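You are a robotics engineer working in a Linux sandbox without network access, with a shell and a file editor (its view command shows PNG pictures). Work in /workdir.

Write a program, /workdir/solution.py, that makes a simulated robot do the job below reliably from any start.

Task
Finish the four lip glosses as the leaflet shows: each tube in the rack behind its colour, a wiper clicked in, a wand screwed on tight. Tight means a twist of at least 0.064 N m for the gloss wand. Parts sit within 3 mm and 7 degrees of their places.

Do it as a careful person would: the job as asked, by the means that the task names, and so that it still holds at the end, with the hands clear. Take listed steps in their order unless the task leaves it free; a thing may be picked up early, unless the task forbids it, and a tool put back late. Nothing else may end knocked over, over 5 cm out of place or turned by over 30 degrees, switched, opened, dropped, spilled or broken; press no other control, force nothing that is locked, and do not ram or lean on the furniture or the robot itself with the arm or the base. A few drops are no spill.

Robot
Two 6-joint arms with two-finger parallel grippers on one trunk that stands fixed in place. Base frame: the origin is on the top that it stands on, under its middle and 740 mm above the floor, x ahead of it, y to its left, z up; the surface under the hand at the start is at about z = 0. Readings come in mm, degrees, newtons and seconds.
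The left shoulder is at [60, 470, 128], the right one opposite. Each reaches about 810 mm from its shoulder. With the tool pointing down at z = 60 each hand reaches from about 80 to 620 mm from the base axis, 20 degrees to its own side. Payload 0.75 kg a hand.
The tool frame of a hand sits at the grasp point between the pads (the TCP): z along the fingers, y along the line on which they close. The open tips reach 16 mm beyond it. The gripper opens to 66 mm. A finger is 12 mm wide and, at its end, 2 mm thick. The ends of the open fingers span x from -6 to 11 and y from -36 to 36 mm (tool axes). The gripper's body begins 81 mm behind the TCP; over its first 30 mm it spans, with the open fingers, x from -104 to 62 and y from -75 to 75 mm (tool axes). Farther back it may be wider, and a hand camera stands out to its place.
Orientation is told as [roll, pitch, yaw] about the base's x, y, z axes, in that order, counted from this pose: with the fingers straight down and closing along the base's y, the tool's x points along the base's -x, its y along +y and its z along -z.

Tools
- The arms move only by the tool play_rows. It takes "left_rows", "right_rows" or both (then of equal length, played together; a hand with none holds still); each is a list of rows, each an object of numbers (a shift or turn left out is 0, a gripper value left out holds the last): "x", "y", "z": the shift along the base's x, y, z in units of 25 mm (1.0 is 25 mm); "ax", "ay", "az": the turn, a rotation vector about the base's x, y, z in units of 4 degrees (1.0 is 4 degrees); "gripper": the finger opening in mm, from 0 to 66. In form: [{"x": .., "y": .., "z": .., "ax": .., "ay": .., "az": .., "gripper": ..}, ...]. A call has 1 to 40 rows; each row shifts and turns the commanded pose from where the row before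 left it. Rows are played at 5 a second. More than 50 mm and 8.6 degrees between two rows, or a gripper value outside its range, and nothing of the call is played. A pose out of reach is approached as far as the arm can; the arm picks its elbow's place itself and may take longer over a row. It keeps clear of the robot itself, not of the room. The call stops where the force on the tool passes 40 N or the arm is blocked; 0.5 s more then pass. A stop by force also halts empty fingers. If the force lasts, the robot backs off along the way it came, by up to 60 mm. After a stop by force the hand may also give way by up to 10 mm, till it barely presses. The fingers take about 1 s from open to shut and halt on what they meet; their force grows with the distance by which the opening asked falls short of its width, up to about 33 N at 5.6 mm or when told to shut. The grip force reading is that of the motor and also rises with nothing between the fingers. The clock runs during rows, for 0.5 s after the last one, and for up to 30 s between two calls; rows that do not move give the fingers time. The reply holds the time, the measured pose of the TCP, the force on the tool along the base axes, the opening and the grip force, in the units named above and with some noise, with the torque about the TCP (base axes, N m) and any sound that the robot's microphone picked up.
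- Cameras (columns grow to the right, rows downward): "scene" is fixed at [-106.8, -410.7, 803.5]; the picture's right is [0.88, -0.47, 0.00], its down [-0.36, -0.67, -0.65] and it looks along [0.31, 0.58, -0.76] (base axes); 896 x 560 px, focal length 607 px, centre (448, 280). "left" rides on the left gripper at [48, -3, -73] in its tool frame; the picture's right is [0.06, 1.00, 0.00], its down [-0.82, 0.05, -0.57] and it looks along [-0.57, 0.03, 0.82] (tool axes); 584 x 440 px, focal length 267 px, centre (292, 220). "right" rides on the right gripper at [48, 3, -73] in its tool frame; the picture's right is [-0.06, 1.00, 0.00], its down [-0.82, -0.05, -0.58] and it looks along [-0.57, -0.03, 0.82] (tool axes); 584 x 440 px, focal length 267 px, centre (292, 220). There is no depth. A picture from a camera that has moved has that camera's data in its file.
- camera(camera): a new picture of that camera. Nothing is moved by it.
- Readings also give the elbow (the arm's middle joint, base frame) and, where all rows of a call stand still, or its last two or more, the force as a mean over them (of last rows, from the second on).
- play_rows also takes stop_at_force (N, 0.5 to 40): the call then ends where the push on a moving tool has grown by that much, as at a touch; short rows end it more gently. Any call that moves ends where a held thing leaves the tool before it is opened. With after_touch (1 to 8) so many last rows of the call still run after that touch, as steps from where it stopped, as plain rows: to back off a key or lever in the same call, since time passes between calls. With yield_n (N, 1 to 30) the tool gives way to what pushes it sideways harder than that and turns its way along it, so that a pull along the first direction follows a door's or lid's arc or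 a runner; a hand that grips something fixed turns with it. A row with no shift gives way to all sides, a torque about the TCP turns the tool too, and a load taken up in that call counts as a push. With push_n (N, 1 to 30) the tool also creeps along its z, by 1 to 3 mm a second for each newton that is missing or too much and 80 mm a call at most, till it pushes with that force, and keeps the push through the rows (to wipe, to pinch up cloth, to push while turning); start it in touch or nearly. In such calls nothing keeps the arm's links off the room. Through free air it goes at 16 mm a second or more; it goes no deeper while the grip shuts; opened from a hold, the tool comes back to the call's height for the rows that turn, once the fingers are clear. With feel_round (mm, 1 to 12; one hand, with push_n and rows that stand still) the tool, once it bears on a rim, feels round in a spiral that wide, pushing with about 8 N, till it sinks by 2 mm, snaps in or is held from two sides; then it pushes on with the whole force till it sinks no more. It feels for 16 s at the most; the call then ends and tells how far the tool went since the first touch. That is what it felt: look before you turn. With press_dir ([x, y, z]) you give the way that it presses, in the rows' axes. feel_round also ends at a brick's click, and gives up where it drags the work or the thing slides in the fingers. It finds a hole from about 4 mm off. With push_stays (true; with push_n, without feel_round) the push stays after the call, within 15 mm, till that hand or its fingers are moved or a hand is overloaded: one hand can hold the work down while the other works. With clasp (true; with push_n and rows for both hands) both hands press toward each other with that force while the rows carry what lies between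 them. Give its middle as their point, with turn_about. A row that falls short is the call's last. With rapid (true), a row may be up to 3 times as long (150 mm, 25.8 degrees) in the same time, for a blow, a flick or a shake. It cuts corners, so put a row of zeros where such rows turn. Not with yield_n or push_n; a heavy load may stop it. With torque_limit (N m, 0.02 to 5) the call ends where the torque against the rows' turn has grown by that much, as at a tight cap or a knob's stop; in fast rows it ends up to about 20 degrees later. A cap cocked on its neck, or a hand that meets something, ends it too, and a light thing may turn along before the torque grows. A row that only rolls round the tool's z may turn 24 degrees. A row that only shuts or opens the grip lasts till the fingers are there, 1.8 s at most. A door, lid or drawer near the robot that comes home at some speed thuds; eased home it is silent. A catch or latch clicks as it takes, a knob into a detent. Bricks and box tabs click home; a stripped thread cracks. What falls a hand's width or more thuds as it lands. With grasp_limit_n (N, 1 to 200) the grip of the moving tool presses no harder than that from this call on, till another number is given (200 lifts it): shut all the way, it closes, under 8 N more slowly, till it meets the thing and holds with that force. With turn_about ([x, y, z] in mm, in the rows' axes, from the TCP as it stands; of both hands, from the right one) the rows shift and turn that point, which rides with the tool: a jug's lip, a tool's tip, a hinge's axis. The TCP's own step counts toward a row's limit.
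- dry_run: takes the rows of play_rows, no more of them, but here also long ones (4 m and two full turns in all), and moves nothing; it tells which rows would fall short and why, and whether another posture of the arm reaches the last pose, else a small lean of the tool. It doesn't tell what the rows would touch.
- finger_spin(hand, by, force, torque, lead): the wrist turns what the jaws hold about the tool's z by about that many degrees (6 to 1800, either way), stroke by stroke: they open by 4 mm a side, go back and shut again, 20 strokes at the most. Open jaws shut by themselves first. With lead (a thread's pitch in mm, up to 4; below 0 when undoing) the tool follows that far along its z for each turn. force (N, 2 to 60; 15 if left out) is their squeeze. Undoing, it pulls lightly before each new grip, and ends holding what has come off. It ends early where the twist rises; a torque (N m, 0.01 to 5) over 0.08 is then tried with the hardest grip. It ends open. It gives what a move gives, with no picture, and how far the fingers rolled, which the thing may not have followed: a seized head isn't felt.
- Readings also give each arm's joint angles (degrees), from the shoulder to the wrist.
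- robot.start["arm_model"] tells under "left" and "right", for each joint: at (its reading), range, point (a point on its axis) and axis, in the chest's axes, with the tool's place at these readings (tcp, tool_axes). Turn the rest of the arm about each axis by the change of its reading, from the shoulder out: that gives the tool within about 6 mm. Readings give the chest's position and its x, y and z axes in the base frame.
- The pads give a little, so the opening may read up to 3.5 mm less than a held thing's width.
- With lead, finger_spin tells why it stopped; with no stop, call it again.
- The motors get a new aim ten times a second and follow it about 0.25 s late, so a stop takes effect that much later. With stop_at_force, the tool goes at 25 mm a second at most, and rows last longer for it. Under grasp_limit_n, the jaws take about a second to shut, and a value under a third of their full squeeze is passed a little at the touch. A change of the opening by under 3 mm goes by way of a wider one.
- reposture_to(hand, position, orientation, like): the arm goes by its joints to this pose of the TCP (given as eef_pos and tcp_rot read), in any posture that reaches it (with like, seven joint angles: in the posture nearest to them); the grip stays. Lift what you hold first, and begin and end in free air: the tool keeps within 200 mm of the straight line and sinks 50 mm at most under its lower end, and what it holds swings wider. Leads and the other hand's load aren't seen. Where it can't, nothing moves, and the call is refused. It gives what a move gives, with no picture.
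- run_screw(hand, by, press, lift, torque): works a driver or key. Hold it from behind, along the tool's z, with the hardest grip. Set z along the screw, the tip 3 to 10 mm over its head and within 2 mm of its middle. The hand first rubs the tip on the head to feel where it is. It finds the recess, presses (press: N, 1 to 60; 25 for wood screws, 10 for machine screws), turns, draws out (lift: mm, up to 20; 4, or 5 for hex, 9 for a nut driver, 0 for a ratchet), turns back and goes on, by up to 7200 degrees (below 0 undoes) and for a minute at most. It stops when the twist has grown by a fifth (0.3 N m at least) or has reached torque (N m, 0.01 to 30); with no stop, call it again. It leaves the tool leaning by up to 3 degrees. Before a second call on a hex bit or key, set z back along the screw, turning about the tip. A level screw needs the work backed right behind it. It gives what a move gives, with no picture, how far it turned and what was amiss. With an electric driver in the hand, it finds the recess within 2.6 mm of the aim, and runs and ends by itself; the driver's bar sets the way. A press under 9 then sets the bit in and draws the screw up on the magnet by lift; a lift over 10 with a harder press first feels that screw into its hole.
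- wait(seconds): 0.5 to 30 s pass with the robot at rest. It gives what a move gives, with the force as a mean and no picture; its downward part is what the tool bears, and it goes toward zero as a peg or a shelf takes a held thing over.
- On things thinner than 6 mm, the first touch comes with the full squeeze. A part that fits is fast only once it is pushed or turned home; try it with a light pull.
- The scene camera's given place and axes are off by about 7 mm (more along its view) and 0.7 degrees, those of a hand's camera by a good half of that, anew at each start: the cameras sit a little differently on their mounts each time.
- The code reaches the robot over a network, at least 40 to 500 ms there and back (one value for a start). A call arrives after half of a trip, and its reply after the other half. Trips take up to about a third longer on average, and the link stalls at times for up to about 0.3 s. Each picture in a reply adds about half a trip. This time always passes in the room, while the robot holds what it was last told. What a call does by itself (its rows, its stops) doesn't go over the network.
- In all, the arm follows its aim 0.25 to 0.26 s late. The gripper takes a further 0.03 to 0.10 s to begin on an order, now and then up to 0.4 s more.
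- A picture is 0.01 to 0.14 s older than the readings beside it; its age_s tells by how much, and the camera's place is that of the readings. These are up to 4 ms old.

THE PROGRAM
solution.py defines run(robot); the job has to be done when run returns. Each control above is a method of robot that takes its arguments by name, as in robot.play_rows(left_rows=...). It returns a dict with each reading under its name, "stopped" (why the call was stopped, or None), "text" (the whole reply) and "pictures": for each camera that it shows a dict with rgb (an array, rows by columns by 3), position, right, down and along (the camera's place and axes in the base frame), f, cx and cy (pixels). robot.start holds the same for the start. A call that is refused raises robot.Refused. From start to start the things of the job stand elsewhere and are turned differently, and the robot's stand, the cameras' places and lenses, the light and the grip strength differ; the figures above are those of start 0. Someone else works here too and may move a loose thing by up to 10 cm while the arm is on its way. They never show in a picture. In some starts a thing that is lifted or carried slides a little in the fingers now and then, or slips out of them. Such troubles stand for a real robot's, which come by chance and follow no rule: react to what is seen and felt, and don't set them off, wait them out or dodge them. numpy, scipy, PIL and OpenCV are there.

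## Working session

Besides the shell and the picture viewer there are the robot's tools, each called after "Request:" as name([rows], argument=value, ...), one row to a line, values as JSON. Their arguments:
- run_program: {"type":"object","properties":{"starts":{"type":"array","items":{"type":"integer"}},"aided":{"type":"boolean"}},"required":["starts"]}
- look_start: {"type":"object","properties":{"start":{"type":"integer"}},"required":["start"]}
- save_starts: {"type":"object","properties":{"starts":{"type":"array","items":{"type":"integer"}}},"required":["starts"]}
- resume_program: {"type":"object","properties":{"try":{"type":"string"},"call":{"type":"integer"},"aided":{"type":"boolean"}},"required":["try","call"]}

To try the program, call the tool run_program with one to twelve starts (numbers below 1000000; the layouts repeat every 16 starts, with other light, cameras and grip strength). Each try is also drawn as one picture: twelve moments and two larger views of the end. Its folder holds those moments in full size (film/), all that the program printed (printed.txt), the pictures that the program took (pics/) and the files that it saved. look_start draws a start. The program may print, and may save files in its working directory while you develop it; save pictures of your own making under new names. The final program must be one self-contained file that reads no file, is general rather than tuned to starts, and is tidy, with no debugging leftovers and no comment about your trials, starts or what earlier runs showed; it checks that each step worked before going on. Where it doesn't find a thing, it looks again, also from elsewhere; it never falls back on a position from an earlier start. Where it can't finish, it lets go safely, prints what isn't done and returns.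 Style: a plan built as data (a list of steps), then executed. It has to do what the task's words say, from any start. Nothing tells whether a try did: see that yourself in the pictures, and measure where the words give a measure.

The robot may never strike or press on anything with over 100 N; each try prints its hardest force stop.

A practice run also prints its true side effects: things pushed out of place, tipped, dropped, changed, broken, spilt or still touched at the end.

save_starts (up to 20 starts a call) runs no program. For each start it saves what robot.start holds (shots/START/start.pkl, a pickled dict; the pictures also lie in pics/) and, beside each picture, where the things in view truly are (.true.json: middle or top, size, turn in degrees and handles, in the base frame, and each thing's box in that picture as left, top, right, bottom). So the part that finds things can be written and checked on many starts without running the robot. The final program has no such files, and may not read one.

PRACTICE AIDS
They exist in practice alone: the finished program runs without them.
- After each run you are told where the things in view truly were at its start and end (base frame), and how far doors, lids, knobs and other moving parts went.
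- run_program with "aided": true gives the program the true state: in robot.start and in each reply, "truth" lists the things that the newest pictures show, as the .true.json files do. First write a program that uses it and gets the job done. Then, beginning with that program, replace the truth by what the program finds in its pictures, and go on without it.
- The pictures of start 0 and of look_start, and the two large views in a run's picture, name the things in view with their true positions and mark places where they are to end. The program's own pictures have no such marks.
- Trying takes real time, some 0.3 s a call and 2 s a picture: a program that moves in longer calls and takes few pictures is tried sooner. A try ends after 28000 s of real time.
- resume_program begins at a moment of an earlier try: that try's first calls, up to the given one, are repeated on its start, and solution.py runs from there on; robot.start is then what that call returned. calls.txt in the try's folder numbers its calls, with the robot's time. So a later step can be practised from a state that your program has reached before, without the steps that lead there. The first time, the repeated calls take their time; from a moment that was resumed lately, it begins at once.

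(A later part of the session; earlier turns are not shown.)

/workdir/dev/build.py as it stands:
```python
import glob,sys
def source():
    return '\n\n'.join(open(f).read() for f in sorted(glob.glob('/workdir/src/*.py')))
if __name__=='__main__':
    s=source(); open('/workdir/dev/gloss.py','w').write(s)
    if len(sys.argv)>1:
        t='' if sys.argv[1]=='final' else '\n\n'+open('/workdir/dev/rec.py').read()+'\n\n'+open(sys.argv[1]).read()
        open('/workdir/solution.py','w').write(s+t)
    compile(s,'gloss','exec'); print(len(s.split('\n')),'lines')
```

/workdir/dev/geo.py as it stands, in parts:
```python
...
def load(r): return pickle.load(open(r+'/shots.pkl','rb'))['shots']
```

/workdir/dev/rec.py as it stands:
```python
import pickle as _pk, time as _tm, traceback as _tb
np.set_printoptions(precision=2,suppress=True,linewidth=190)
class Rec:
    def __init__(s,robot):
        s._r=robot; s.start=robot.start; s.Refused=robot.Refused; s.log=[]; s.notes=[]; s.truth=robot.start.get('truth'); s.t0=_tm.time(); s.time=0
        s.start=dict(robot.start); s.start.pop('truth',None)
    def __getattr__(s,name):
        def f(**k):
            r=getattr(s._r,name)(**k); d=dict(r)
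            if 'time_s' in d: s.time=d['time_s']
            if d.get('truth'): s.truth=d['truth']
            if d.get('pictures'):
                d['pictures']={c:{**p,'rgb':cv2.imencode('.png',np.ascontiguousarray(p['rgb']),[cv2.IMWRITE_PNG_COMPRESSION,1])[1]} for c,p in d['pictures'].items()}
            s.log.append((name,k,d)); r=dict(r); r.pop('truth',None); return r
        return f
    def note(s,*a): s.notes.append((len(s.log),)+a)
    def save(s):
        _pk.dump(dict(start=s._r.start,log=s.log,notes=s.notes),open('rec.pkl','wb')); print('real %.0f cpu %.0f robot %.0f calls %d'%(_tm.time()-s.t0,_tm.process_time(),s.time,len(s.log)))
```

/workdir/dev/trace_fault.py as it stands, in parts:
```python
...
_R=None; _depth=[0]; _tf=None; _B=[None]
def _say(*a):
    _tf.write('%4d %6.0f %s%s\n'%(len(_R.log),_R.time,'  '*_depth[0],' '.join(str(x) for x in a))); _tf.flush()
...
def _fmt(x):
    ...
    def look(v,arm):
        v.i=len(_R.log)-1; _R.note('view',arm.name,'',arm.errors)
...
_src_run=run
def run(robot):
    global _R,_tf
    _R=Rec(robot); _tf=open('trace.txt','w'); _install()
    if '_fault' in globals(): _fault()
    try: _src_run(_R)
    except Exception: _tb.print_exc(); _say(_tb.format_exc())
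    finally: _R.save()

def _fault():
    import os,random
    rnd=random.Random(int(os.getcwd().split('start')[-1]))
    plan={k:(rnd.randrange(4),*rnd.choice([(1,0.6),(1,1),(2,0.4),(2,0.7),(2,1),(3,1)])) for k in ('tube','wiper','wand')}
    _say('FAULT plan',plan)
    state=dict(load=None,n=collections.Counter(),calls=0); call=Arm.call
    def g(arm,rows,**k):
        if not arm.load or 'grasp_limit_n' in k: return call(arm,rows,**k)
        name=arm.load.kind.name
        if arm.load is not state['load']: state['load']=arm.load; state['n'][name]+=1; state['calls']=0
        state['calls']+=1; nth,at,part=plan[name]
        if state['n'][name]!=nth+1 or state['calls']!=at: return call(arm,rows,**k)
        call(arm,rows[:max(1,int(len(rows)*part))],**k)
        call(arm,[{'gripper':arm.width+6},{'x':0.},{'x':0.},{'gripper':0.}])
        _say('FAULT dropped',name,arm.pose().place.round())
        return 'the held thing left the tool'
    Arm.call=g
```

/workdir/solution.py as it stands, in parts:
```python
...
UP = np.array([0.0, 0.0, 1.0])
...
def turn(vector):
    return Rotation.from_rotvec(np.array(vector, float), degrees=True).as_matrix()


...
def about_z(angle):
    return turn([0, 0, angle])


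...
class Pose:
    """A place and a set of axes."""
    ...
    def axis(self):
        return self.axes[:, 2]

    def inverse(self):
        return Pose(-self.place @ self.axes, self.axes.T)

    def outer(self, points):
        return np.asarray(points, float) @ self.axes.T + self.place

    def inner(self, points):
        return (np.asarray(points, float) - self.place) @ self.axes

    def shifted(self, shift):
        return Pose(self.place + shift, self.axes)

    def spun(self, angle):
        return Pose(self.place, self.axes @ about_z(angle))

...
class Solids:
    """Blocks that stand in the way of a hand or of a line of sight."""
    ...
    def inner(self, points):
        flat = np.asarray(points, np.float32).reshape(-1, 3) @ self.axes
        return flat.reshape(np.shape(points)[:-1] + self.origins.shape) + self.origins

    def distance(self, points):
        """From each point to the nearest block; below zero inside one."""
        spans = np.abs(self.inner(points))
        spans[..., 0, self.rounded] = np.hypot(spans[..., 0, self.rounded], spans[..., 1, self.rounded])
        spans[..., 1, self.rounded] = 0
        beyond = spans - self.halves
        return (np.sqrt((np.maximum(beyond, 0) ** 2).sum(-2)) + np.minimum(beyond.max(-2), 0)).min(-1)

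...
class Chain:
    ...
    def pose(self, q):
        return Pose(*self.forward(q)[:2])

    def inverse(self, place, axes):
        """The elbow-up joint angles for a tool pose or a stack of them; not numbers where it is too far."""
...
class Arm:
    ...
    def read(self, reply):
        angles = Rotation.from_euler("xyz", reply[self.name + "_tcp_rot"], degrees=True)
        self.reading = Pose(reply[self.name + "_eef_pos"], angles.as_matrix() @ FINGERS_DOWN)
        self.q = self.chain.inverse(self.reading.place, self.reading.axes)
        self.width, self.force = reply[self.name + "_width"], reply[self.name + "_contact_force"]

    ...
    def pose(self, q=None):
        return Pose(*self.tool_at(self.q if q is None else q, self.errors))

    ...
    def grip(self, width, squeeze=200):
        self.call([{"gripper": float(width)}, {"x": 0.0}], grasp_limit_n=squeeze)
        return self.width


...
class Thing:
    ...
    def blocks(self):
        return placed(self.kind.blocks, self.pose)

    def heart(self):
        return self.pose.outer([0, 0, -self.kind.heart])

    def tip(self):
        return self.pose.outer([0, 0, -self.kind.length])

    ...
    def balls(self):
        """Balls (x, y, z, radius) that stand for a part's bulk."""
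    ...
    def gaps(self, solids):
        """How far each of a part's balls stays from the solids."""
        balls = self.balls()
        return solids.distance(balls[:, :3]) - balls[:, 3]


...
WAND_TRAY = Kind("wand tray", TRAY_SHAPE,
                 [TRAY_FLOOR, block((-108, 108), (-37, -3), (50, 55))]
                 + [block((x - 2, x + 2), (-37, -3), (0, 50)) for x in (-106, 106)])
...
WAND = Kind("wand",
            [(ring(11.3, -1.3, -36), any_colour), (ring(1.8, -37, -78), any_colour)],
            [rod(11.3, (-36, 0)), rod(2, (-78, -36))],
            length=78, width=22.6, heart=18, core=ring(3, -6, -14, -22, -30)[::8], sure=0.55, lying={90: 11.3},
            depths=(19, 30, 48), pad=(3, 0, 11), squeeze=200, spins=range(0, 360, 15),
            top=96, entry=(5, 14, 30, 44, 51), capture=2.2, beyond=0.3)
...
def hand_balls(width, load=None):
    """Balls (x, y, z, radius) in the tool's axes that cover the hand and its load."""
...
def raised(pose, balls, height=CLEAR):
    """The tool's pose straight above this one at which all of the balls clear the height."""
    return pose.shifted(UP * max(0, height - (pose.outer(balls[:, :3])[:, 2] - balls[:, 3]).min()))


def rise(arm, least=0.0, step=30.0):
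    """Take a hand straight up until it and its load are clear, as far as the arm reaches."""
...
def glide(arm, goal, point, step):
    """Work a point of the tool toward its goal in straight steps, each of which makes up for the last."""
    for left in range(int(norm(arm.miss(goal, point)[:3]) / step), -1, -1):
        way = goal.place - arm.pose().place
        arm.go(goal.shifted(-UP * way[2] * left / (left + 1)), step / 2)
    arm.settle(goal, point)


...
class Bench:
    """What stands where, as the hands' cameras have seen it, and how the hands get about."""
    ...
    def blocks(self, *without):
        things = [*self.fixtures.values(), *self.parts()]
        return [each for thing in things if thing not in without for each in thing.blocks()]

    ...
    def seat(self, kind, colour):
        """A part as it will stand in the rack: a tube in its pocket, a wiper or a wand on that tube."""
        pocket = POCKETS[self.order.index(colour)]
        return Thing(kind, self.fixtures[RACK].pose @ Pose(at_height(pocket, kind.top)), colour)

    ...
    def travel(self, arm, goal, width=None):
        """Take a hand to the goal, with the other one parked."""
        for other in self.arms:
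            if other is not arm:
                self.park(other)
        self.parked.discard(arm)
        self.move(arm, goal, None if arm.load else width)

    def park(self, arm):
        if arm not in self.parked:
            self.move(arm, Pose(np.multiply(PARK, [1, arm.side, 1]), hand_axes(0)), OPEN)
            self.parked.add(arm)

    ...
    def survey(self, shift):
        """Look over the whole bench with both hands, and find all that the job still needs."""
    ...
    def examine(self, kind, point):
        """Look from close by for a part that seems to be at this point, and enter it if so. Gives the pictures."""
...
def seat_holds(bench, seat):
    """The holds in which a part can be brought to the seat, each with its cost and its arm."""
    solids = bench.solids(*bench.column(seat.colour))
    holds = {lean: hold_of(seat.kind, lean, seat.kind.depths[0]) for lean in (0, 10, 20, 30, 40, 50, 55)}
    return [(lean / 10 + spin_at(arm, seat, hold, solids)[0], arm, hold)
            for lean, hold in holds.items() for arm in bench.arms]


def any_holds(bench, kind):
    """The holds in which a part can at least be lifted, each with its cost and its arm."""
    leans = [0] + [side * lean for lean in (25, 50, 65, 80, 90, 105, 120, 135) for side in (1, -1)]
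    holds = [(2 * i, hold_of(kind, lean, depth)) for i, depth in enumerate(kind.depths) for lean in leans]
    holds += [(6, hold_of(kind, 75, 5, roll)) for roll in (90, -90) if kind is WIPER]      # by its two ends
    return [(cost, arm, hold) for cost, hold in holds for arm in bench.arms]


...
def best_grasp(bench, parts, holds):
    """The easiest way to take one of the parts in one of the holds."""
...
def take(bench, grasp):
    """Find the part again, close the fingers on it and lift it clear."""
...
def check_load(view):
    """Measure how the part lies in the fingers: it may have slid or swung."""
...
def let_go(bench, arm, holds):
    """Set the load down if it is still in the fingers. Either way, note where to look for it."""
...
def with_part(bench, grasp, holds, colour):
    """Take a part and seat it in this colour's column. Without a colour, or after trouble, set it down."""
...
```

```bash
cd /workdir/dev; export OMP_NUM_THREADS=1; python - <<'EOF'
s=open('trace_fault.py').read()
s=s.replace("    if '_fault' in globals(): _fault()\n    try: _src_run(_R)","    import os\n    n=int(os.getcwd().split('start')[-1])\n    if n%16 not in (0,4,7): _fault()\n    try: _src_run(_R) if n%16 not in (0,4,7) else _stand_test(_R,n)")
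assert '_stand_test' in s
s+='''

def _stand_test(robot,n):
    rng=np.random.default_rng(n); B=Bench(robot); B.survey(0); T0=B.fixtures[WAND_TRAY].pose
    def tray():
        t=[t for t in _R.truth if t['name']=='wand tray']; _say('TRAY',t[0]['centre'] if t else None,t[0]['yaw'] if t else None)
    def stray(): return [p for p in B.loose if p.kind is WAND and p.stray][-1]
    holds=seat_holds(B,B.seat(WAND,'orange'))
    for cycle in range(7):
        try:
            if not B.known: B.survey(0)
            T=B.fixtures[WAND_TRAY].pose; w=stray()
            if Solids(B.fixtures[WAND_TRAY].blocks()[1:]).distance(w.balls()[:,:3]).min()<50 and abs(w.pose.axis[2])<0.5:
                g=best_grasp(B,[w],any_holds(B,WAND)); _say('FETCH depth %.0f'%-g.hold.inner(WAND.pad)[2],T.inner(w.pose.place).round(),T.inner(w.tip()).round(),g.shifts[-1].round())
                with_part(B,g,holds,None); B.examine(WAND,B.loose.pop().heart()); tray(); w=stray()
            H=any_holds(B,WAND); plan=None
            for attempt in range(60):
                side=rng.choice([-1,1]); ax=T.axes@about_z(90*side+rng.uniform(-25,25))@turn([0,90,0])
                t=Thing(WAND,Pose(T.outer([rng.uniform(-85,85),-20+side*rng.uniform(-12,30),16.5]),ax)); t.stray=True
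                B.loose.remove(w)
                try:
                    if t.gaps(Solids(B.blocks(*B.fixtures.values())+B.fixtures[WAND_TRAY].blocks()[1:])).min()<6: continue
                    g2=best_grasp(B,[t],[H[i] for i in rng.choice(len(H),50,replace=False)])
                finally: B.loose.append(w)
                if g2.cost>15: continue
                g1=best_grasp(B,[w],[(0,g2.arm,g2.hold)])
                if g1.cost<10: plan=g1,g2; break
            if not plan: _say('NO PLAN'); break
            g1,g2=plan; arm=g1.arm; _say('LAY depth %.0f'%-g2.hold.inner(WAND.pad)[2],T.inner(t.pose.place).round(),T.inner(t.tip()).round(),_fmt(g2))
            take(B,g1)
            def tool(s): return (t.pose.spun(g2.spin)@arm.load.pose.inverse()).shifted(s)
            B.travel(arm,raised(tool(g2.shifts[-1]),hand_balls(arm.width,arm.load))); check_load(arm.look())
            for s in g2.shifts[::-1]: glide(arm,tool(s+UP),WAND.pad,16)
            o=arm.pose(); arm.load=None; arm.grip(g2.opening)
            for s in g2.shifts[1:]: glide(arm,o.shifted(s),WAND.pad,16)
            rise(arm,30,14); B.examine(WAND,t.heart()); tray()
        except (Trouble,IndexError) as e:
            print(cycle,repr(e)); B.known=False
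            for a in B.arms:
                if a.load: let_go(B,a,holds)
    for a in B.arms: B.park(a)
'''
open('trace_stand.py','w').write(s)
EOF
python build.py trace_stand.py; python -c "
import ast;ast.parse(open('/workdir/solution.py').read())"
```

```text
1994 lines
```

Request:
run_program(starts=[112,119,132,135,148,108,109,110,111,113,114,117], aided=true)

```text
start 112: the program ran to its end; ended at 446 s after 162 calls; force stops 0; side effects: none; picture: runs/025_start112/film.png
truly, at the start (base frame, mm): filling rack middle [306.0, 134.0, 14.0], turned -59.0 degrees; pink gloss tube middle [331.0, 363.0, 35.0], turned -86.0 degrees; orange gloss tube middle [324.0, 471.0, 35.0], turned -86.0 degrees; red gloss tube middle [335.0, 310.0, 35.0], turned -86.0 degrees; purple gloss tube middle [328.0, 417.0, 35.0], turned -86.0 degrees; white wiper middle [224.0, 465.0, 21.0], turned 94.0 degrees; gloss wand middle [270.0, -27.0, 39.0], turned 114.0 degrees; white wiper middle [228.0, 411.0, 21.0], turned 94.0 degrees; gloss wand middle [278.0, -120.0, 52.0], turned 93.0 degrees; white wiper middle [231.0, 357.0, 21.0], turned 94.0 degrees; gloss wand middle [281.0, -174.0, 52.0], turned 93.0 degrees; white wiper middle [235.0, 303.0, 21.0], turned 94.0 degrees; gloss wand middle [269.0, -258.0, 18.0], turned -99.0 degrees; wand tray middle [299.0, -146.0, 28.0], turned -87.0 degrees; tube tray middle [285.0, 387.0, 11.0], turned -86.0 degrees; gloss leaflet middle [547.0, 159.0, 133.0], turned -91.0 degrees
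truly, at the end (base frame, mm): filling rack middle [306.0, 134.0, 14.0], turned -59.0 degrees; pink gloss tube middle [331.0, 363.0, 35.0], turned -86.0 degrees; orange gloss tube middle [324.0, 471.0, 35.0], turned -86.0 degrees; red gloss tube middle [335.0, 310.0, 35.0], turned -86.0 degrees; purple gloss tube middle [328.0, 417.0, 35.0], turned -86.0 degrees; white wiper middle [224.0, 465.0, 21.0], turned 94.0 degrees; gloss wand middle [277.0, -68.0, 52.0], turned 123.0 degrees; white wiper middle [228.0, 411.0, 21.0], turned 94.0 degrees; gloss wand middle [278.0, -120.0, 52.0], turned 93.0 degrees; white wiper middle [231.0, 357.0, 21.0], turned 94.0 degrees; gloss wand middle [281.0, -174.0, 52.0], turned 93.0 degrees; white wiper middle [235.0, 303.0, 21.0], turned 94.0 degrees; gloss wand middle [269.0, -258.0, 18.0], turned -99.0 degrees; tube tray middle [285.0, 387.0, 11.0], turned -86.0 degrees; wand tray middle [299.0, -146.0, 28.0], turned -87.0 degrees
real 747 cpu 183 robot 446 calls 162

start 119: the program ran to its end; ended at 1468 s after 658 calls; force stops 0; side effects: none; picture: runs/025_start119/film.png
truly, at the start (base frame, mm): filling rack middle [269.0, 8.0, 14.0], turned -92.0 degrees; pink gloss tube middle [346.0, 289.0, 35.0], turned -83.0 degrees; orange gloss tube middle [333.0, 396.0, 35.0], turned -83.0 degrees; red gloss tube middle [353.0, 235.0, 35.0], turned -83.0 degrees; purple gloss tube middle [340.0, 343.0, 35.0], turned -83.0 degrees; gloss wand middle [270.0, -186.0, 52.0], turned 87.0 degrees; white wiper middle [240.0, 330.0, 21.0], turned 97.0 degrees; gloss wand middle [255.0, -242.0, 17.0], turned 88.0 degrees; white wiper middle [247.0, 277.0, 21.0], turned 97.0 degrees; gloss wand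 middle [265.0, -293.0, 52.0], turned 87.0 degrees; white wiper middle [254.0, 223.0, 21.0], turned 97.0 degrees; gloss wand middle [262.0, -347.0, 52.0], turned 87.0 degrees; wand tray middle [286.0, -267.0, 28.0], turned -93.0 degrees; gloss leaflet middle [570.0, -87.0, 133.0], turned -92.0 degrees; tube tray middle [298.0, 310.0, 11.0], turned -83.0 degrees
truly, at the end (base frame, mm): filling rack middle [269.0, 8.0, 14.0], turned -92.0 degrees; pink gloss tube middle [346.0, 289.0, 35.0], turned -83.0 degrees; orange gloss tube middle [333.0, 396.0, 35.0], turned -83.0 degrees; red gloss tube middle [353.0, 235.0, 35.0], turned -83.0 degrees; purple gloss tube middle [340.0, 343.0, 35.0], turned -83.0 degrees; white wiper middle [236.0, 410.0, 12.0], turned 16.0 degrees; gloss wand middle [270.0, -186.0, 52.0], turned 87.0 degrees; white wiper middle [240.0, 330.0, 21.0], turned 97.0 degrees; gloss wand middle [241.0, -265.0, 17.0], turned 91.0 degrees; white wiper middle [247.0, 277.0, 21.0], turned 97.0 degrees; gloss wand middle [265.0, -294.0, 52.0], turned 87.0 degrees; white wiper middle [254.0, 223.0, 21.0], turned 97.0 degrees; gloss wand middle [264.0, -348.0, 52.0], turned 91.0 degrees; tube tray middle [298.0, 310.0, 11.0], turned -83.0 degrees; wand tray middle [286.0, -268.0, 28.0], turned -93.0 degrees
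5 Trouble('the fingers shut to 11.9 mm, not on the wand')
real 1899 cpu 216 robot 1468 calls 658

start 132: the program ran to its end; ended at 786 s after 320 calls; force stops 0; side effects: none; picture: runs/025_start132/film.png
truly, at the start (base frame, mm): filling rack middle [353.0, 129.0, 14.0], turned 161.0 degrees; pink gloss tube middle [392.0, 387.0, 35.0], turned -89.0 degrees; orange gloss tube middle [390.0, 495.0, 35.0], turned -89.0 degrees; red gloss tube middle [393.0, 333.0, 35.0], turned -89.0 degrees; purple gloss tube middle [391.0, 441.0, 35.0], turned -89.0 degrees; white wiper middle [290.0, 493.0, 21.0], turned 91.0 degrees; gloss wand middle [294.0, -84.0, 17.0], turned 121.0 degrees; white wiper middle [291.0, 439.0, 21.0], turned 91.0 degrees; gloss wand middle [286.0, -142.0, 52.0], turned 100.0 degrees; white wiper middle [292.0, 385.0, 21.0], turned 91.0 degrees; gloss wand middle [295.0, -195.0, 52.0], turned 100.0 degrees; white wiper middle [293.0, 331.0, 21.0], turned 91.0 degrees; gloss wand middle [305.0, -249.0, 52.0], turned 100.0 degrees; wand tray middle [311.0, -165.0, 28.0], turned -80.0 degrees; gloss leaflet middle [612.0, 118.0, 133.0], turned -89.0 degrees; tube tray middle [346.0, 413.0, 11.0], turned -89.0 degrees
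truly, at the end (base frame, mm): filling rack middle [353.0, 129.0, 14.0], turned 161.0 degrees; pink gloss tube middle [392.0, 387.0, 35.0], turned -89.0 degrees; orange gloss tube middle [390.0, 495.0, 35.0], turned -89.0 degrees; red gloss tube middle [393.0, 333.0, 35.0], turned -89.0 degrees; purple gloss tube middle [391.0, 441.0, 35.0], turned -89.0 degrees; white wiper middle [290.0, 493.0, 21.0], turned 91.0 degrees; gloss wand middle [276.0, -89.0, 52.0], turned 166.0 degrees; white wiper middle [291.0, 439.0, 21.0], turned 91.0 degrees; gloss wand middle [286.0, -142.0, 52.0], turned 100.0 degrees; white wiper middle [292.0, 385.0, 21.0], turned 91.0 degrees; gloss wand middle [295.0, -196.0, 52.0], turned 100.0 degrees; white wiper middle [293.0, 331.0, 21.0], turned 91.0 degrees; gloss wand middle [305.0, -249.0, 52.0], turned 100.0 degrees; tube tray middle [346.0, 413.0, 11.0], turned -89.0 degrees; wand tray middle [310.0, -166.0, 28.0], turned -80.0 degrees
real 1038 cpu 149 robot 786 calls 320

start 135: the program ran to its end; ended at 1781 s after 684 calls; force stops 0; side effects: none; picture: runs/025_start135/film.png
truly, at the start (base frame, mm): filling rack middle [269.0, 8.0, 14.0], turned -92.0 degrees; pink gloss tube middle [346.0, 289.0, 35.0], turned -83.0 degrees; orange gloss tube middle [333.0, 396.0, 35.0], turned -83.0 degrees; red gloss tube middle [353.0, 235.0, 35.0], turned -83.0 degrees; purple gloss tube middle [339.0, 343.0, 35.0], turned -83.0 degrees; white wiper middle [236.0, 410.0, 12.0], turned 16.0 degrees; gloss wand middle [270.0, -185.0, 52.0], turned 87.0 degrees; white wiper middle [240.0, 330.0, 21.0], turned 97.0 degrees; gloss wand middle [255.0, -242.0, 17.0], turned 88.0 degrees; white wiper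 middle [247.0, 277.0, 21.0], turned 97.0 degrees; gloss wand middle [265.0, -293.0, 52.0], turned 87.0 degrees; white wiper middle [253.0, 223.0, 21.0], turned 97.0 degrees; gloss wand middle [262.0, -347.0, 52.0], turned 87.0 degrees; wand tray middle [286.0, -267.0, 28.0], turned -93.0 degrees; gloss leaflet middle [570.0, -86.0, 133.0], turned -92.0 degrees; tube tray middle [298.0, 310.0, 11.0], turned -83.0 degrees
truly, at the end (base frame, mm): filling rack middle [269.0, 8.0, 14.0], turned -92.0 degrees; pink gloss tube middle [346.0, 289.0, 35.0], turned -83.0 degrees; orange gloss tube middle [333.0, 396.0, 35.0], turned -83.0 degrees; red gloss tube middle [353.0, 235.0, 35.0], turned -83.0 degrees; purple gloss tube middle [339.0, 343.0, 35.0], turned -83.0 degrees; white wiper middle [236.0, 410.0, 12.0], turned 16.0 degrees; gloss wand middle [270.0, -186.0, 52.0], turned 87.0 degrees; white wiper middle [240.0, 330.0, 21.0], turned 97.0 degrees; gloss wand middle [315.0, -230.0, 17.0], turned 107.0 degrees; white wiper middle [247.0, 277.0, 21.0], turned 97.0 degrees; gloss wand middle [265.0, -293.0, 52.0], turned 87.0 degrees; white wiper middle [253.0, 223.0, 21.0], turned 97.0 degrees; gloss wand middle [262.0, -347.0, 52.0], turned 87.0 degrees; tube tray middle [298.0, 310.0, 11.0], turned -83.0 degrees; wand tray middle [286.0, -267.0, 28.0], turned -93.0 degrees
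real 2187 cpu 274 robot 1781 calls 684

start 148: the program ran to its end; ended at 789 s after 301 calls; force stops 0; side effects: none; picture: runs/025_start148/film.png
truly, at the start (base frame, mm): filling rack middle [353.0, 129.0, 14.0], turned 161.0 degrees; pink gloss tube middle [392.0, 387.0, 35.0], turned -89.0 degrees; orange gloss tube middle [390.0, 495.0, 35.0], turned -89.0 degrees; red gloss tube middle [393.0, 333.0, 35.0], turned -89.0 degrees; purple gloss tube middle [391.0, 441.0, 35.0], turned -89.0 degrees; white wiper middle [290.0, 493.0, 21.0], turned 91.0 degrees; gloss wand middle [294.0, -84.0, 17.0], turned 121.0 degrees; white wiper middle [291.0, 439.0, 21.0], turned 91.0 degrees; gloss wand middle [286.0, -142.0, 52.0], turned 100.0 degrees; white wiper middle [292.0, 385.0, 21.0], turned 91.0 degrees; gloss wand middle [295.0, -195.0, 52.0], turned 100.0 degrees; white wiper middle [293.0, 331.0, 21.0], turned 91.0 degrees; gloss wand middle [305.0, -249.0, 52.0], turned 100.0 degrees; wand tray middle [310.0, -165.0, 28.0], turned -80.0 degrees; tube tray middle [346.0, 413.0, 11.0], turned -89.0 degrees; gloss leaflet middle [612.0, 117.0, 133.0], turned -89.0 degrees
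truly, at the end (base frame, mm): filling rack middle [353.0, 129.0, 14.0], turned 161.0 degrees; pink gloss tube middle [392.0, 387.0, 35.0], turned -89.0 degrees; orange gloss tube middle [390.0, 495.0, 35.0], turned -89.0 degrees; red gloss tube middle [393.0, 333.0, 35.0], turned -89.0 degrees; purple gloss tube middle [391.0, 441.0, 35.0], turned -89.0 degrees; white wiper middle [290.0, 493.0, 21.0], turned 91.0 degrees; gloss wand middle [277.0, -107.0, 17.0], turned 154.0 degrees; white wiper middle [291.0, 439.0, 21.0], turned 91.0 degrees; gloss wand middle [286.0, -142.0, 52.0], turned 100.0 degrees; white wiper middle [292.0, 385.0, 21.0], turned 91.0 degrees; gloss wand middle [295.0, -195.0, 52.0], turned 100.0 degrees; white wiper middle [293.0, 331.0, 21.0], turned 91.0 degrees; gloss wand middle [305.0, -249.0, 52.0], turned 100.0 degrees; tube tray middle [346.0, 413.0, 11.0], turned -89.0 degrees; wand tray middle [310.0, -165.0, 28.0], turned -80.0 degrees
0 Trouble('the fingers shut to 0.0 mm, not on the wand')
1 IndexError('list index out of range')
2 IndexError('list index out of range')
3 IndexError('list index out of range')
4 IndexError('list index out of range')
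5 IndexError('list index out of range')
6 IndexError('list index out of range')
real 991 cpu 103 robot 789 calls 301

start 108: the program ran to its end; ended at 2449 s after 1148 calls; force stops 0; side effects: none; picture: runs/025_start108/film.png
truly, at the start (base frame, mm): filling rack middle [248.0, 13.0, 14.0], turned 45.0 degrees; pink gloss tube middle [322.0, 252.0, 35.0], turned -87.0 degrees; orange gloss tube middle [316.0, 360.0, 35.0], turned -87.0 degrees; red gloss tube middle [324.0, 198.0, 35.0], turned -87.0 degrees; purple gloss tube middle [319.0, 306.0, 35.0], turned -87.0 degrees; white wiper middle [216.0, 355.0, 21.0], turned 93.0 degrees; gloss wand middle [290.0, -156.0, 52.0], turned 83.0 degrees; white wiper middle [233.0, 281.0, 12.0], turned 19.0 degrees; gloss wand middle [284.0, -209.0, 52.0], turned 83.0 degrees; white wiper middle [222.0, 247.0, 21.0], turned 93.0 degrees; gloss wand middle [277.0, -263.0, 52.0], turned 83.0 degrees; white wiper middle [225.0, 193.0, 21.0], turned 93.0 degrees; gloss wand middle [270.0, -317.0, 52.0], turned 83.0 degrees; wand tray middle [300.0, -239.0, 28.0], turned -97.0 degrees; tube tray middle [275.0, 277.0, 11.0], turned -87.0 degrees; gloss leaflet middle [559.0, -73.0, 133.0], turned -92.0 degrees
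truly, at the end (base frame, mm): filling rack middle [249.0, 13.0, 14.0], turned 45.0 degrees; pink gloss tube middle [187.0, -36.0, 35.0], turned -137.0 degrees; orange gloss tube middle [224.0, 1.0, 35.0], turned 132.0 degrees; red gloss tube middle [261.0, 38.0, 35.0], turned -46.0 degrees; purple gloss tube middle [297.0, 75.0, 35.0], turned -135.0 degrees; gloss wand middle [261.0, 38.0, 52.0], turned 89.0 degrees; gloss wand middle [224.0, 1.0, 52.0], turned 72.0 degrees; gloss wand middle [187.0, -36.0, 52.0], turned 103.0 degrees; gloss wand middle [297.0, 75.0, 57.0], turned 113.0 degrees; tube tray middle [274.0, 277.0, 11.0], turned -87.0 degrees; wand tray middle [300.0, -239.0, 28.0], turned -97.0 degrees
orange, stand the tube in the rack: the left arm was stopped: the held thing left the tool
pink, set a wiper in the neck: the left arm was stopped: the held thing left the tool
purple, set a wand in the tube: the right arm was stopped: the held thing left the tool
purple, set a wand in the tube: no wand for the purple gloss is in the pictures
purple, set a wand in the tube: no wand for the purple gloss is in the pictures
purple, set a wand in the tube: no wand for the purple gloss is in the pictures
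purple, set a wand in the tube: no wand for the purple gloss is in the pictures
purple, set a wand in the tube: no wand for the purple gloss is in the pictures
Not done: purple, set a wand in the tube
Not done: purple, screw the wand tight
real 3170 cpu 270 robot 2449 calls 1148

start 109: the program ran to its end; ended at 7603 s after 2603 calls; force stops 0; side effects: none; picture: runs/025_start109/film.png
truly, at the start (base frame, mm): filling rack middle [294.0, 31.0, 14.0], turned 132.0 degrees; pink gloss tube middle [323.0, 244.0, 35.0], turned -88.0 degrees; orange gloss tube middle [319.0, 352.0, 35.0], turned -88.0 degrees; red gloss tube middle [325.0, 190.0, 35.0], turned -88.0 degrees; purple gloss tube middle [321.0, 298.0, 35.0], turned -88.0 degrees; white wiper middle [219.0, 348.0, 21.0], turned 92.0 degrees; gloss wand middle [276.0, -181.0, 52.0], turned 85.0 degrees; white wiper middle [221.0, 294.0, 21.0], turned 92.0 degrees; gloss wand middle [271.0, -235.0, 52.0], turned 85.0 degrees; white wiper middle [223.0, 240.0, 21.0], turned 92.0 degrees; gloss wand middle [266.0, -289.0, 52.0], turned 85.0 degrees; white wiper middle [225.0, 186.0, 21.0], turned 92.0 degrees; gloss wand middle [296.0, -409.0, 12.0], turned 70.0 degrees; wand tray middle [289.0, -263.0, 28.0], turned -95.0 degrees; tube tray middle [277.0, 270.0, 11.0], turned -88.0 degrees; gloss leaflet middle [535.0, 48.0, 133.0], turned -89.0 degrees
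truly, at the end (base frame, mm): filling rack middle [294.0, 30.0, 14.0], turned 132.0 degrees; pink gloss tube middle [339.0, -34.0, 35.0], turned -51.0 degrees; orange gloss tube middle [305.0, 4.0, 35.0], turned -48.0 degrees; red gloss tube middle [270.0, 43.0, 35.0], turned -138.0 degrees; purple gloss tube middle [236.0, 82.0, 35.0], turned -138.0 degrees; white wiper middle [236.0, 82.0, 62.0], turned 90.0 degrees; gloss wand middle [277.0, -179.0, 52.0], turned 85.0 degrees; white wiper middle [270.0, 43.0, 62.0], turned 116.0 degrees; gloss wand middle [272.0, -233.0, 52.0], turned 85.0 degrees; white wiper middle [305.0, 4.0, 62.0], turned 116.0 degrees; gloss wand middle [268.0, -287.0, 52.0], turned 86.0 degrees; gloss wand middle [339.0, -34.0, 52.0], turned -84.0 degrees; tube tray middle [276.0, 270.0, 11.0], turned -88.0 degrees; wand tray middle [290.0, -261.0, 28.0], turned -95.0 degrees
pink, stand the tube in the rack: the leaflet is not in the pictures
pink, stand the tube in the rack: a tray is not in the pictures
pink, stand the tube in the rack: the leaflet is not in the pictures
red, stand the tube in the rack: the left arm was stopped: the held thing left the tool
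red, stand the tube in the rack: the tube does not go into its place
red, stand the tube in the rack: no tube for the red gloss is in the pictures
red, stand the tube in the rack: no tube for the red gloss is in the pictures
red, stand the tube in the rack: no tube for the red gloss is in the pictures
purple, set a wiper in the neck: the left arm was stopped: the held thing left the tool
pink, set a wand in the tube: the right arm was stopped: the held thing left the tool
orange, set a wand in the tube: no wand for the orange gloss is in the pictures
orange, set a wand in the tube: no wand for the orange gloss is in the pictures
orange, set a wand in the tube: no wand for the orange gloss is in the pictures
orange, set a wand in the tube: no wand for the orange gloss is in the pictures
orange, set a wand in the tube: no wand for the orange gloss is in the pictures
orange, set a wand in the tube: no wand for the orange gloss is in the pictures
red, set a wand in the tube: no wand for the red gloss is in the pictures
red, set a wand in the tube: no wand for the red gloss is in the pictures
red, set a wand in the tube: no wand for the red gloss is in the pictures
red, set a wand in the tube: no wand for the red gloss is in the pictures
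red, set a wand in the tube: no wand for the red gloss is in the pictures
red, set a wand in the tube: no wand for the red gloss is in the pictures
purple, set a wand in the tube: no wand for the purple gloss is in the pictures
purple, set a wand in the tube: no wand for the purple gloss is in the pictures
purple, set a wand in the tube: no wand for the purple gloss is in the pictures
purple, set a wand in the tube: no wand for the purple gloss is in the pictures
purple, set a wand in the tube: no wand for the purple gloss is in the pictures
purple, set a wand in the tube: no wand for the purple gloss is in the pictures
Not done: orange, set a wand in the tube
Not done: red, set a wand in the tube
Not done: purple, set a wand in the tube
Not done: orange, screw the wand tight
Not done: red, screw the wand tight
Not done: purple, screw the wand tight
real 9063 cpu 1250 robot 7603 calls 2603

start 110: the program ran to its end; ended at 2240 s after 1037 calls; force stops 0; side effects: none; picture: runs/025_start110/film.png
truly, at the start (base frame, mm): filling rack middle [267.0, -23.0, 14.0], turned 148.0 degrees; pink gloss tube middle [332.0, 293.0, 35.0], turned -99.0 degrees; orange gloss tube middle [348.0, 399.0, 35.0], turned -99.0 degrees; red gloss tube middle [324.0, 239.0, 35.0], turned -99.0 degrees; purple gloss tube middle [340.0, 346.0, 35.0], turned -99.0 degrees; white wiper middle [250.0, 415.0, 21.0], turned 81.0 degrees; gloss wand middle [275.0, -165.0, 52.0], turned 91.0 degrees; white wiper middle [241.0, 361.0, 21.0], turned 81.0 degrees; gloss wand middle [276.0, -219.0, 52.0], turned 91.0 degrees; white wiper middle [233.0, 308.0, 21.0], turned 81.0 degrees; gloss wand middle [277.0, -273.0, 52.0], turned 91.0 degrees; white wiper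 middle [225.0, 255.0, 21.0], turned 81.0 degrees; gloss wand middle [274.0, -369.0, 38.0], turned 40.0 degrees; wand tray middle [297.0, -245.0, 28.0], turned -89.0 degrees; tube tray middle [292.0, 326.0, 11.0], turned -99.0 degrees; gloss leaflet middle [561.0, 9.0, 133.0], turned -87.0 degrees
truly, at the end (base frame, mm): filling rack middle [267.0, -24.0, 14.0], turned 148.0 degrees; pink gloss tube middle [328.0, -73.0, 35.0], turned -35.0 degrees; orange gloss tube middle [284.0, -46.0, 35.0], turned -35.0 degrees; red gloss tube middle [240.0, -18.0, 35.0], turned -125.0 degrees; purple gloss tube middle [196.0, 10.0, 35.0], turned -125.0 degrees; gloss wand middle [196.0, 10.0, 52.0], turned 65.0 degrees; gloss wand middle [284.0, -46.0, 52.0], turned -170.0 degrees; gloss wand middle [240.0, -18.0, 52.0], turned -170.0 degrees; gloss wand middle [328.0, -73.0, 52.0], turned 70.0 degrees; tube tray middle [291.0, 326.0, 11.0], turned -99.0 degrees; wand tray middle [297.0, -245.0, 28.0], turned -89.0 degrees
purple, stand the tube in the rack: the left arm was stopped: the held thing left the tool
orange, set a wiper in the neck: the left arm was stopped: the held thing left the tool
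red, set a wiper in the neck: the fingers shut to 8.7 mm, not on the wiper
purple, set a wand in the tube: the right arm was stopped: the held thing left the tool
All four glosses are finished.
real 2931 cpu 167 robot 2240 calls 1037

start 111: the program ran to its end; ended at 1951 s after 950 calls; force stops 0; side effects: none; picture: runs/025_start111/film.png
truly, at the start (base frame, mm): filling rack middle [209.0, -68.0, 14.0], turned -3.0 degrees; pink gloss tube middle [340.0, 275.0, 35.0], turned -93.0 degrees; orange gloss tube middle [345.0, 383.0, 35.0], turned -93.0 degrees; red gloss tube middle [338.0, 221.0, 35.0], turned -93.0 degrees; purple gloss tube middle [343.0, 329.0, 35.0], turned -93.0 degrees; gloss wand middle [279.0, -190.0, 52.0], turned 93.0 degrees; white wiper middle [243.0, 334.0, 21.0], turned 87.0 degrees; gloss wand middle [283.0, -244.0, 52.0], turned 93.0 degrees; white wiper middle [240.0, 280.0, 21.0], turned 87.0 degrees; gloss wand middle [286.0, -298.0, 52.0], turned 93.0 degrees; white wiper middle [238.0, 226.0, 21.0], turned 87.0 degrees; gloss wand middle [289.0, -352.0, 52.0], turned 93.0 degrees; wand tray middle [304.0, -270.0, 28.0], turned -87.0 degrees; tube tray middle [297.0, 304.0, 11.0], turned -93.0 degrees; gloss leaflet middle [564.0, -46.0, 133.0], turned -93.0 degrees
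truly, at the end (base frame, mm): filling rack middle [209.0, -68.0, 14.0], turned -3.0 degrees; pink gloss tube middle [132.0, -55.0, 35.0], turned -95.0 degrees; orange gloss tube middle [184.0, -58.0, 35.0], turned -6.0 degrees; red gloss tube middle [235.0, -60.0, 35.0], turned 174.0 degrees; purple gloss tube middle [287.0, -63.0, 35.0], turned 174.0 degrees; gloss wand middle [132.0, -55.0, 52.0], turned 115.0 degrees; gloss wand middle [184.0, -58.0, 52.0], turned 40.0 degrees; gloss wand middle [235.0, -60.0, 52.0], turned 53.0 degrees; gloss wand middle [287.0, -63.0, 52.0], turned -49.0 degrees; tube tray middle [295.0, 305.0, 11.0], turned -93.0 degrees; wand tray middle [304.0, -270.0, 28.0], turned -87.0 degrees
orange, stand the tube in the rack: the left arm was stopped: the held thing left the tool
orange, stand the tube in the rack: need at least one array to concatenate
purple, set a wiper in the neck: the left arm was stopped: the held thing left the tool
purple, set a wand in the tube: the right arm was stopped: the held thing left the tool
All four glosses are finished.
real 2591 cpu 165 robot 1951 calls 950

start 113: the program ran to its end; ended at 2874 s after 1296 calls; force stops 0; side effects: none; picture: runs/025_start113/film.png
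truly, at the start (base frame, mm): filling rack middle [197.0, 55.0, 14.0], turned 28.0 degrees; pink gloss tube middle [298.0, 315.0, 35.0], turned -96.0 degrees; orange gloss tube middle [309.0, 422.0, 35.0], turned -96.0 degrees; red gloss tube middle [293.0, 261.0, 35.0], turned -96.0 degrees; purple gloss tube middle [304.0, 369.0, 35.0], turned -96.0 degrees; white wiper middle [193.0, 414.0, 11.0], turned -6.0 degrees; gloss wand middle [159.0, -29.0, 12.0], turned -86.0 degrees; white wiper middle [204.0, 378.0, 21.0], turned 84.0 degrees; gloss wand middle [225.0, -168.0, 52.0], turned 90.0 degrees; white wiper middle [199.0, 325.0, 21.0], turned 84.0 degrees; gloss wand middle [225.0, -222.0, 52.0], turned 90.0 degrees; white wiper middle [175.0, 253.0, 11.0], turned -46.0 degrees; gloss leaflet middle [522.0, 67.0, 133.0], turned -89.0 degrees; wand tray middle [245.0, -195.0, 28.0], turned -90.0 degrees; tube tray middle [256.0, 346.0, 11.0], turned -96.0 degrees
truly, at the end (base frame, mm): filling rack middle [197.0, 52.0, 14.0], turned 29.0 degrees; pink gloss tube middle [124.0, 23.0, 35.0], turned -154.0 degrees; orange gloss tube middle [170.0, 48.0, 35.0], turned -154.0 degrees; red gloss tube middle [216.0, 73.0, 35.0], turned -155.0 degrees; purple gloss tube middle [261.0, 97.0, 35.0], turned -154.0 degrees; gloss wand middle [124.0, 23.0, 52.0], turned 174.0 degrees; gloss wand middle [216.0, 73.0, 52.0], turned -26.0 degrees; gloss wand middle [170.0, 48.0, 52.0], turned 85.0 degrees; gloss wand middle [261.0, 97.0, 52.0], turned -15.0 degrees; tube tray middle [256.0, 346.0, 11.0], turned -96.0 degrees; wand tray middle [245.0, -195.0, 28.0], turned -90.0 degrees
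pink, stand the tube in the rack: the left arm was stopped: the held thing left the tool
pink, stand the tube in the rack: no tube for the pink gloss is in the pictures
pink, stand the tube in the rack: no tube for the pink gloss is in the pictures
pink, stand the tube in the rack: no tube for the pink gloss is in the pictures
orange, set a wiper in the neck: the left arm was stopped: the held thing left the tool
red, set a wand in the tube: the right arm was stopped: the held thing left the tool
All four glosses are finished.
real 3741 cpu 364 robot 2874 calls 1296

start 114: the program ran to its end; ended at 2885 s after 1031 calls; force stops 0; side effects: none; picture: runs/025_start114/film.png
truly, at the start (base frame, mm): filling rack middle [255.0, 47.0, 14.0], turned 152.0 degrees; pink gloss tube middle [344.0, 248.0, 35.0], turned -92.0 degrees; orange gloss tube middle [347.0, 356.0, 35.0], turned -92.0 degrees; red gloss tube middle [342.0, 194.0, 35.0], turned -92.0 degrees; purple gloss tube middle [345.0, 302.0, 35.0], turned -92.0 degrees; white wiper middle [247.0, 359.0, 21.0], turned 88.0 degrees; gloss wand middle [287.0, -164.0, 52.0], turned 83.0 degrees; white wiper middle [245.0, 305.0, 21.0], turned 88.0 degrees; gloss wand middle [281.0, -218.0, 52.0], turned 83.0 degrees; white wiper middle [244.0, 251.0, 21.0], turned 88.0 degrees; gloss wand middle [274.0, -271.0, 52.0], turned 83.0 degrees; white wiper middle [242.0, 197.0, 21.0], turned 88.0 degrees; gloss wand middle [260.0, -358.0, 51.0], turned 145.0 degrees; wand tray middle [297.0, -247.0, 28.0], turned -97.0 degrees; tube tray middle [300.0, 276.0, 11.0], turned -92.0 degrees; gloss leaflet middle [561.0, 13.0, 133.0], turned -86.0 degrees
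truly, at the end (base frame, mm): filling rack middle [255.0, 47.0, 14.0], turned 152.0 degrees; pink gloss tube middle [320.0, 2.0, 35.0], turned -29.0 degrees; orange gloss tube middle [286.0, 21.0, 41.0], turned -118.0 degrees; red gloss tube middle [228.0, 51.0, 35.0], turned -120.0 degrees; purple gloss tube middle [182.0, 75.0, 35.0], turned -120.0 degrees; white wiper middle [247.0, 359.0, 21.0], turned 88.0 degrees; gloss wand middle [182.0, 75.0, 52.0], turned 90.0 degrees; gloss wand middle [228.0, 51.0, 52.0], turned 73.0 degrees; gloss wand middle [274.0, -271.0, 52.0], turned 83.0 degrees; gloss wand middle [320.0, 2.0, 52.0], turned -112.0 degrees; tube tray middle [299.0, 277.0, 11.0], turned -92.0 degrees; wand tray middle [297.0, -247.0, 28.0], turned -97.0 degrees
orange, stand the tube in the rack: the left arm was stopped: the held thing left the tool
orange, stand the tube in the rack: no tube for the orange gloss is in the pictures
orange, stand the tube in the rack: no tube for the orange gloss is in the pictures
orange, stand the tube in the rack: no tube for the orange gloss is in the pictures
orange, stand the tube in the rack: no tube for the orange gloss is in the pictures
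orange, stand the tube in the rack: no tube for the orange gloss is in the pictures
pink, set a wiper in the neck: the left arm was stopped: the held thing left the tool
red, set a wand in the tube: the right arm was stopped: the held thing left the tool
Not done: orange, stand the tube in the rack
Not done: orange, set a wiper in the neck
Not done: orange, click the wiper in
Not done: orange, set a wand in the tube
Not done: orange, screw the wand tight
real 3517 cpu 347 robot 2885 calls 1031

start 117: the program ran to its end; ended at 2410 s after 1069 calls; force stops 0; side effects: none; picture: runs/025_start117/film.png
truly, at the start (base frame, mm): filling rack middle [214.0, -14.0, 14.0], turned -20.0 degrees; pink gloss tube middle [386.0, 226.0, 35.0], turned -93.0 degrees; orange gloss tube middle [392.0, 334.0, 35.0], turned -93.0 degrees; red gloss tube middle [384.0, 172.0, 35.0], turned -93.0 degrees; purple gloss tube middle [389.0, 280.0, 35.0], turned -93.0 degrees; white wiper middle [292.0, 339.0, 21.0], turned 87.0 degrees; gloss wand middle [336.0, -144.0, 12.0], turned -8.0 degrees; white wiper middle [289.0, 285.0, 21.0], turned 87.0 degrees; gloss wand middle [329.0, -263.0, 52.0], turned 88.0 degrees; white wiper middle [286.0, 231.0, 21.0], turned 87.0 degrees; gloss wand middle [327.0, -317.0, 52.0], turned 88.0 degrees; white wiper middle [284.0, 177.0, 21.0], turned 87.0 degrees; gloss wand middle [324.0, -371.0, 52.0], turned 88.0 degrees; wand tray middle [348.0, -291.0, 28.0], turned -92.0 degrees; tube tray middle [343.0, 255.0, 11.0], turned -93.0 degrees; gloss leaflet middle [600.0, -83.0, 133.0], turned -92.0 degrees
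truly, at the end (base frame, mm): filling rack middle [215.0, -13.0, 14.0], turned -20.0 degrees; pink gloss tube middle [145.0, 22.0, 35.0], turned -113.0 degrees; orange gloss tube middle [193.0, 5.0, 35.0], turned 157.0 degrees; red gloss tube middle [242.0, -13.0, 35.0], turned -113.0 degrees; purple gloss tube middle [291.0, -31.0, 35.0], turned -112.0 degrees; gloss wand middle [145.0, 22.0, 52.0], turned -55.0 degrees; gloss wand middle [193.0, 5.0, 52.0], turned -158.0 degrees; gloss wand middle [242.0, -13.0, 52.0], turned 26.0 degrees; gloss wand middle [291.0, -31.0, 52.0], turned 38.0 degrees; wand tray middle [348.0, -291.0, 28.0], turned -92.0 degrees; tube tray middle [348.0, 255.0, 11.0], turned -93.0 degrees
orange, stand the tube in the rack: the left arm was stopped: the held thing left the tool
orange, set a wiper in the neck: the left arm was stopped: the held thing left the tool
orange, set a wiper in the neck: the fingers shut to 2.8 mm, not on the wiper
orange, set a wiper in the neck: the wiper is not where it was seen
red, set a wand in the tube: the right arm was stopped: the held thing left the tool
All four glosses are finished.
real 3026 cpu 125 robot 2409 calls 1069
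```

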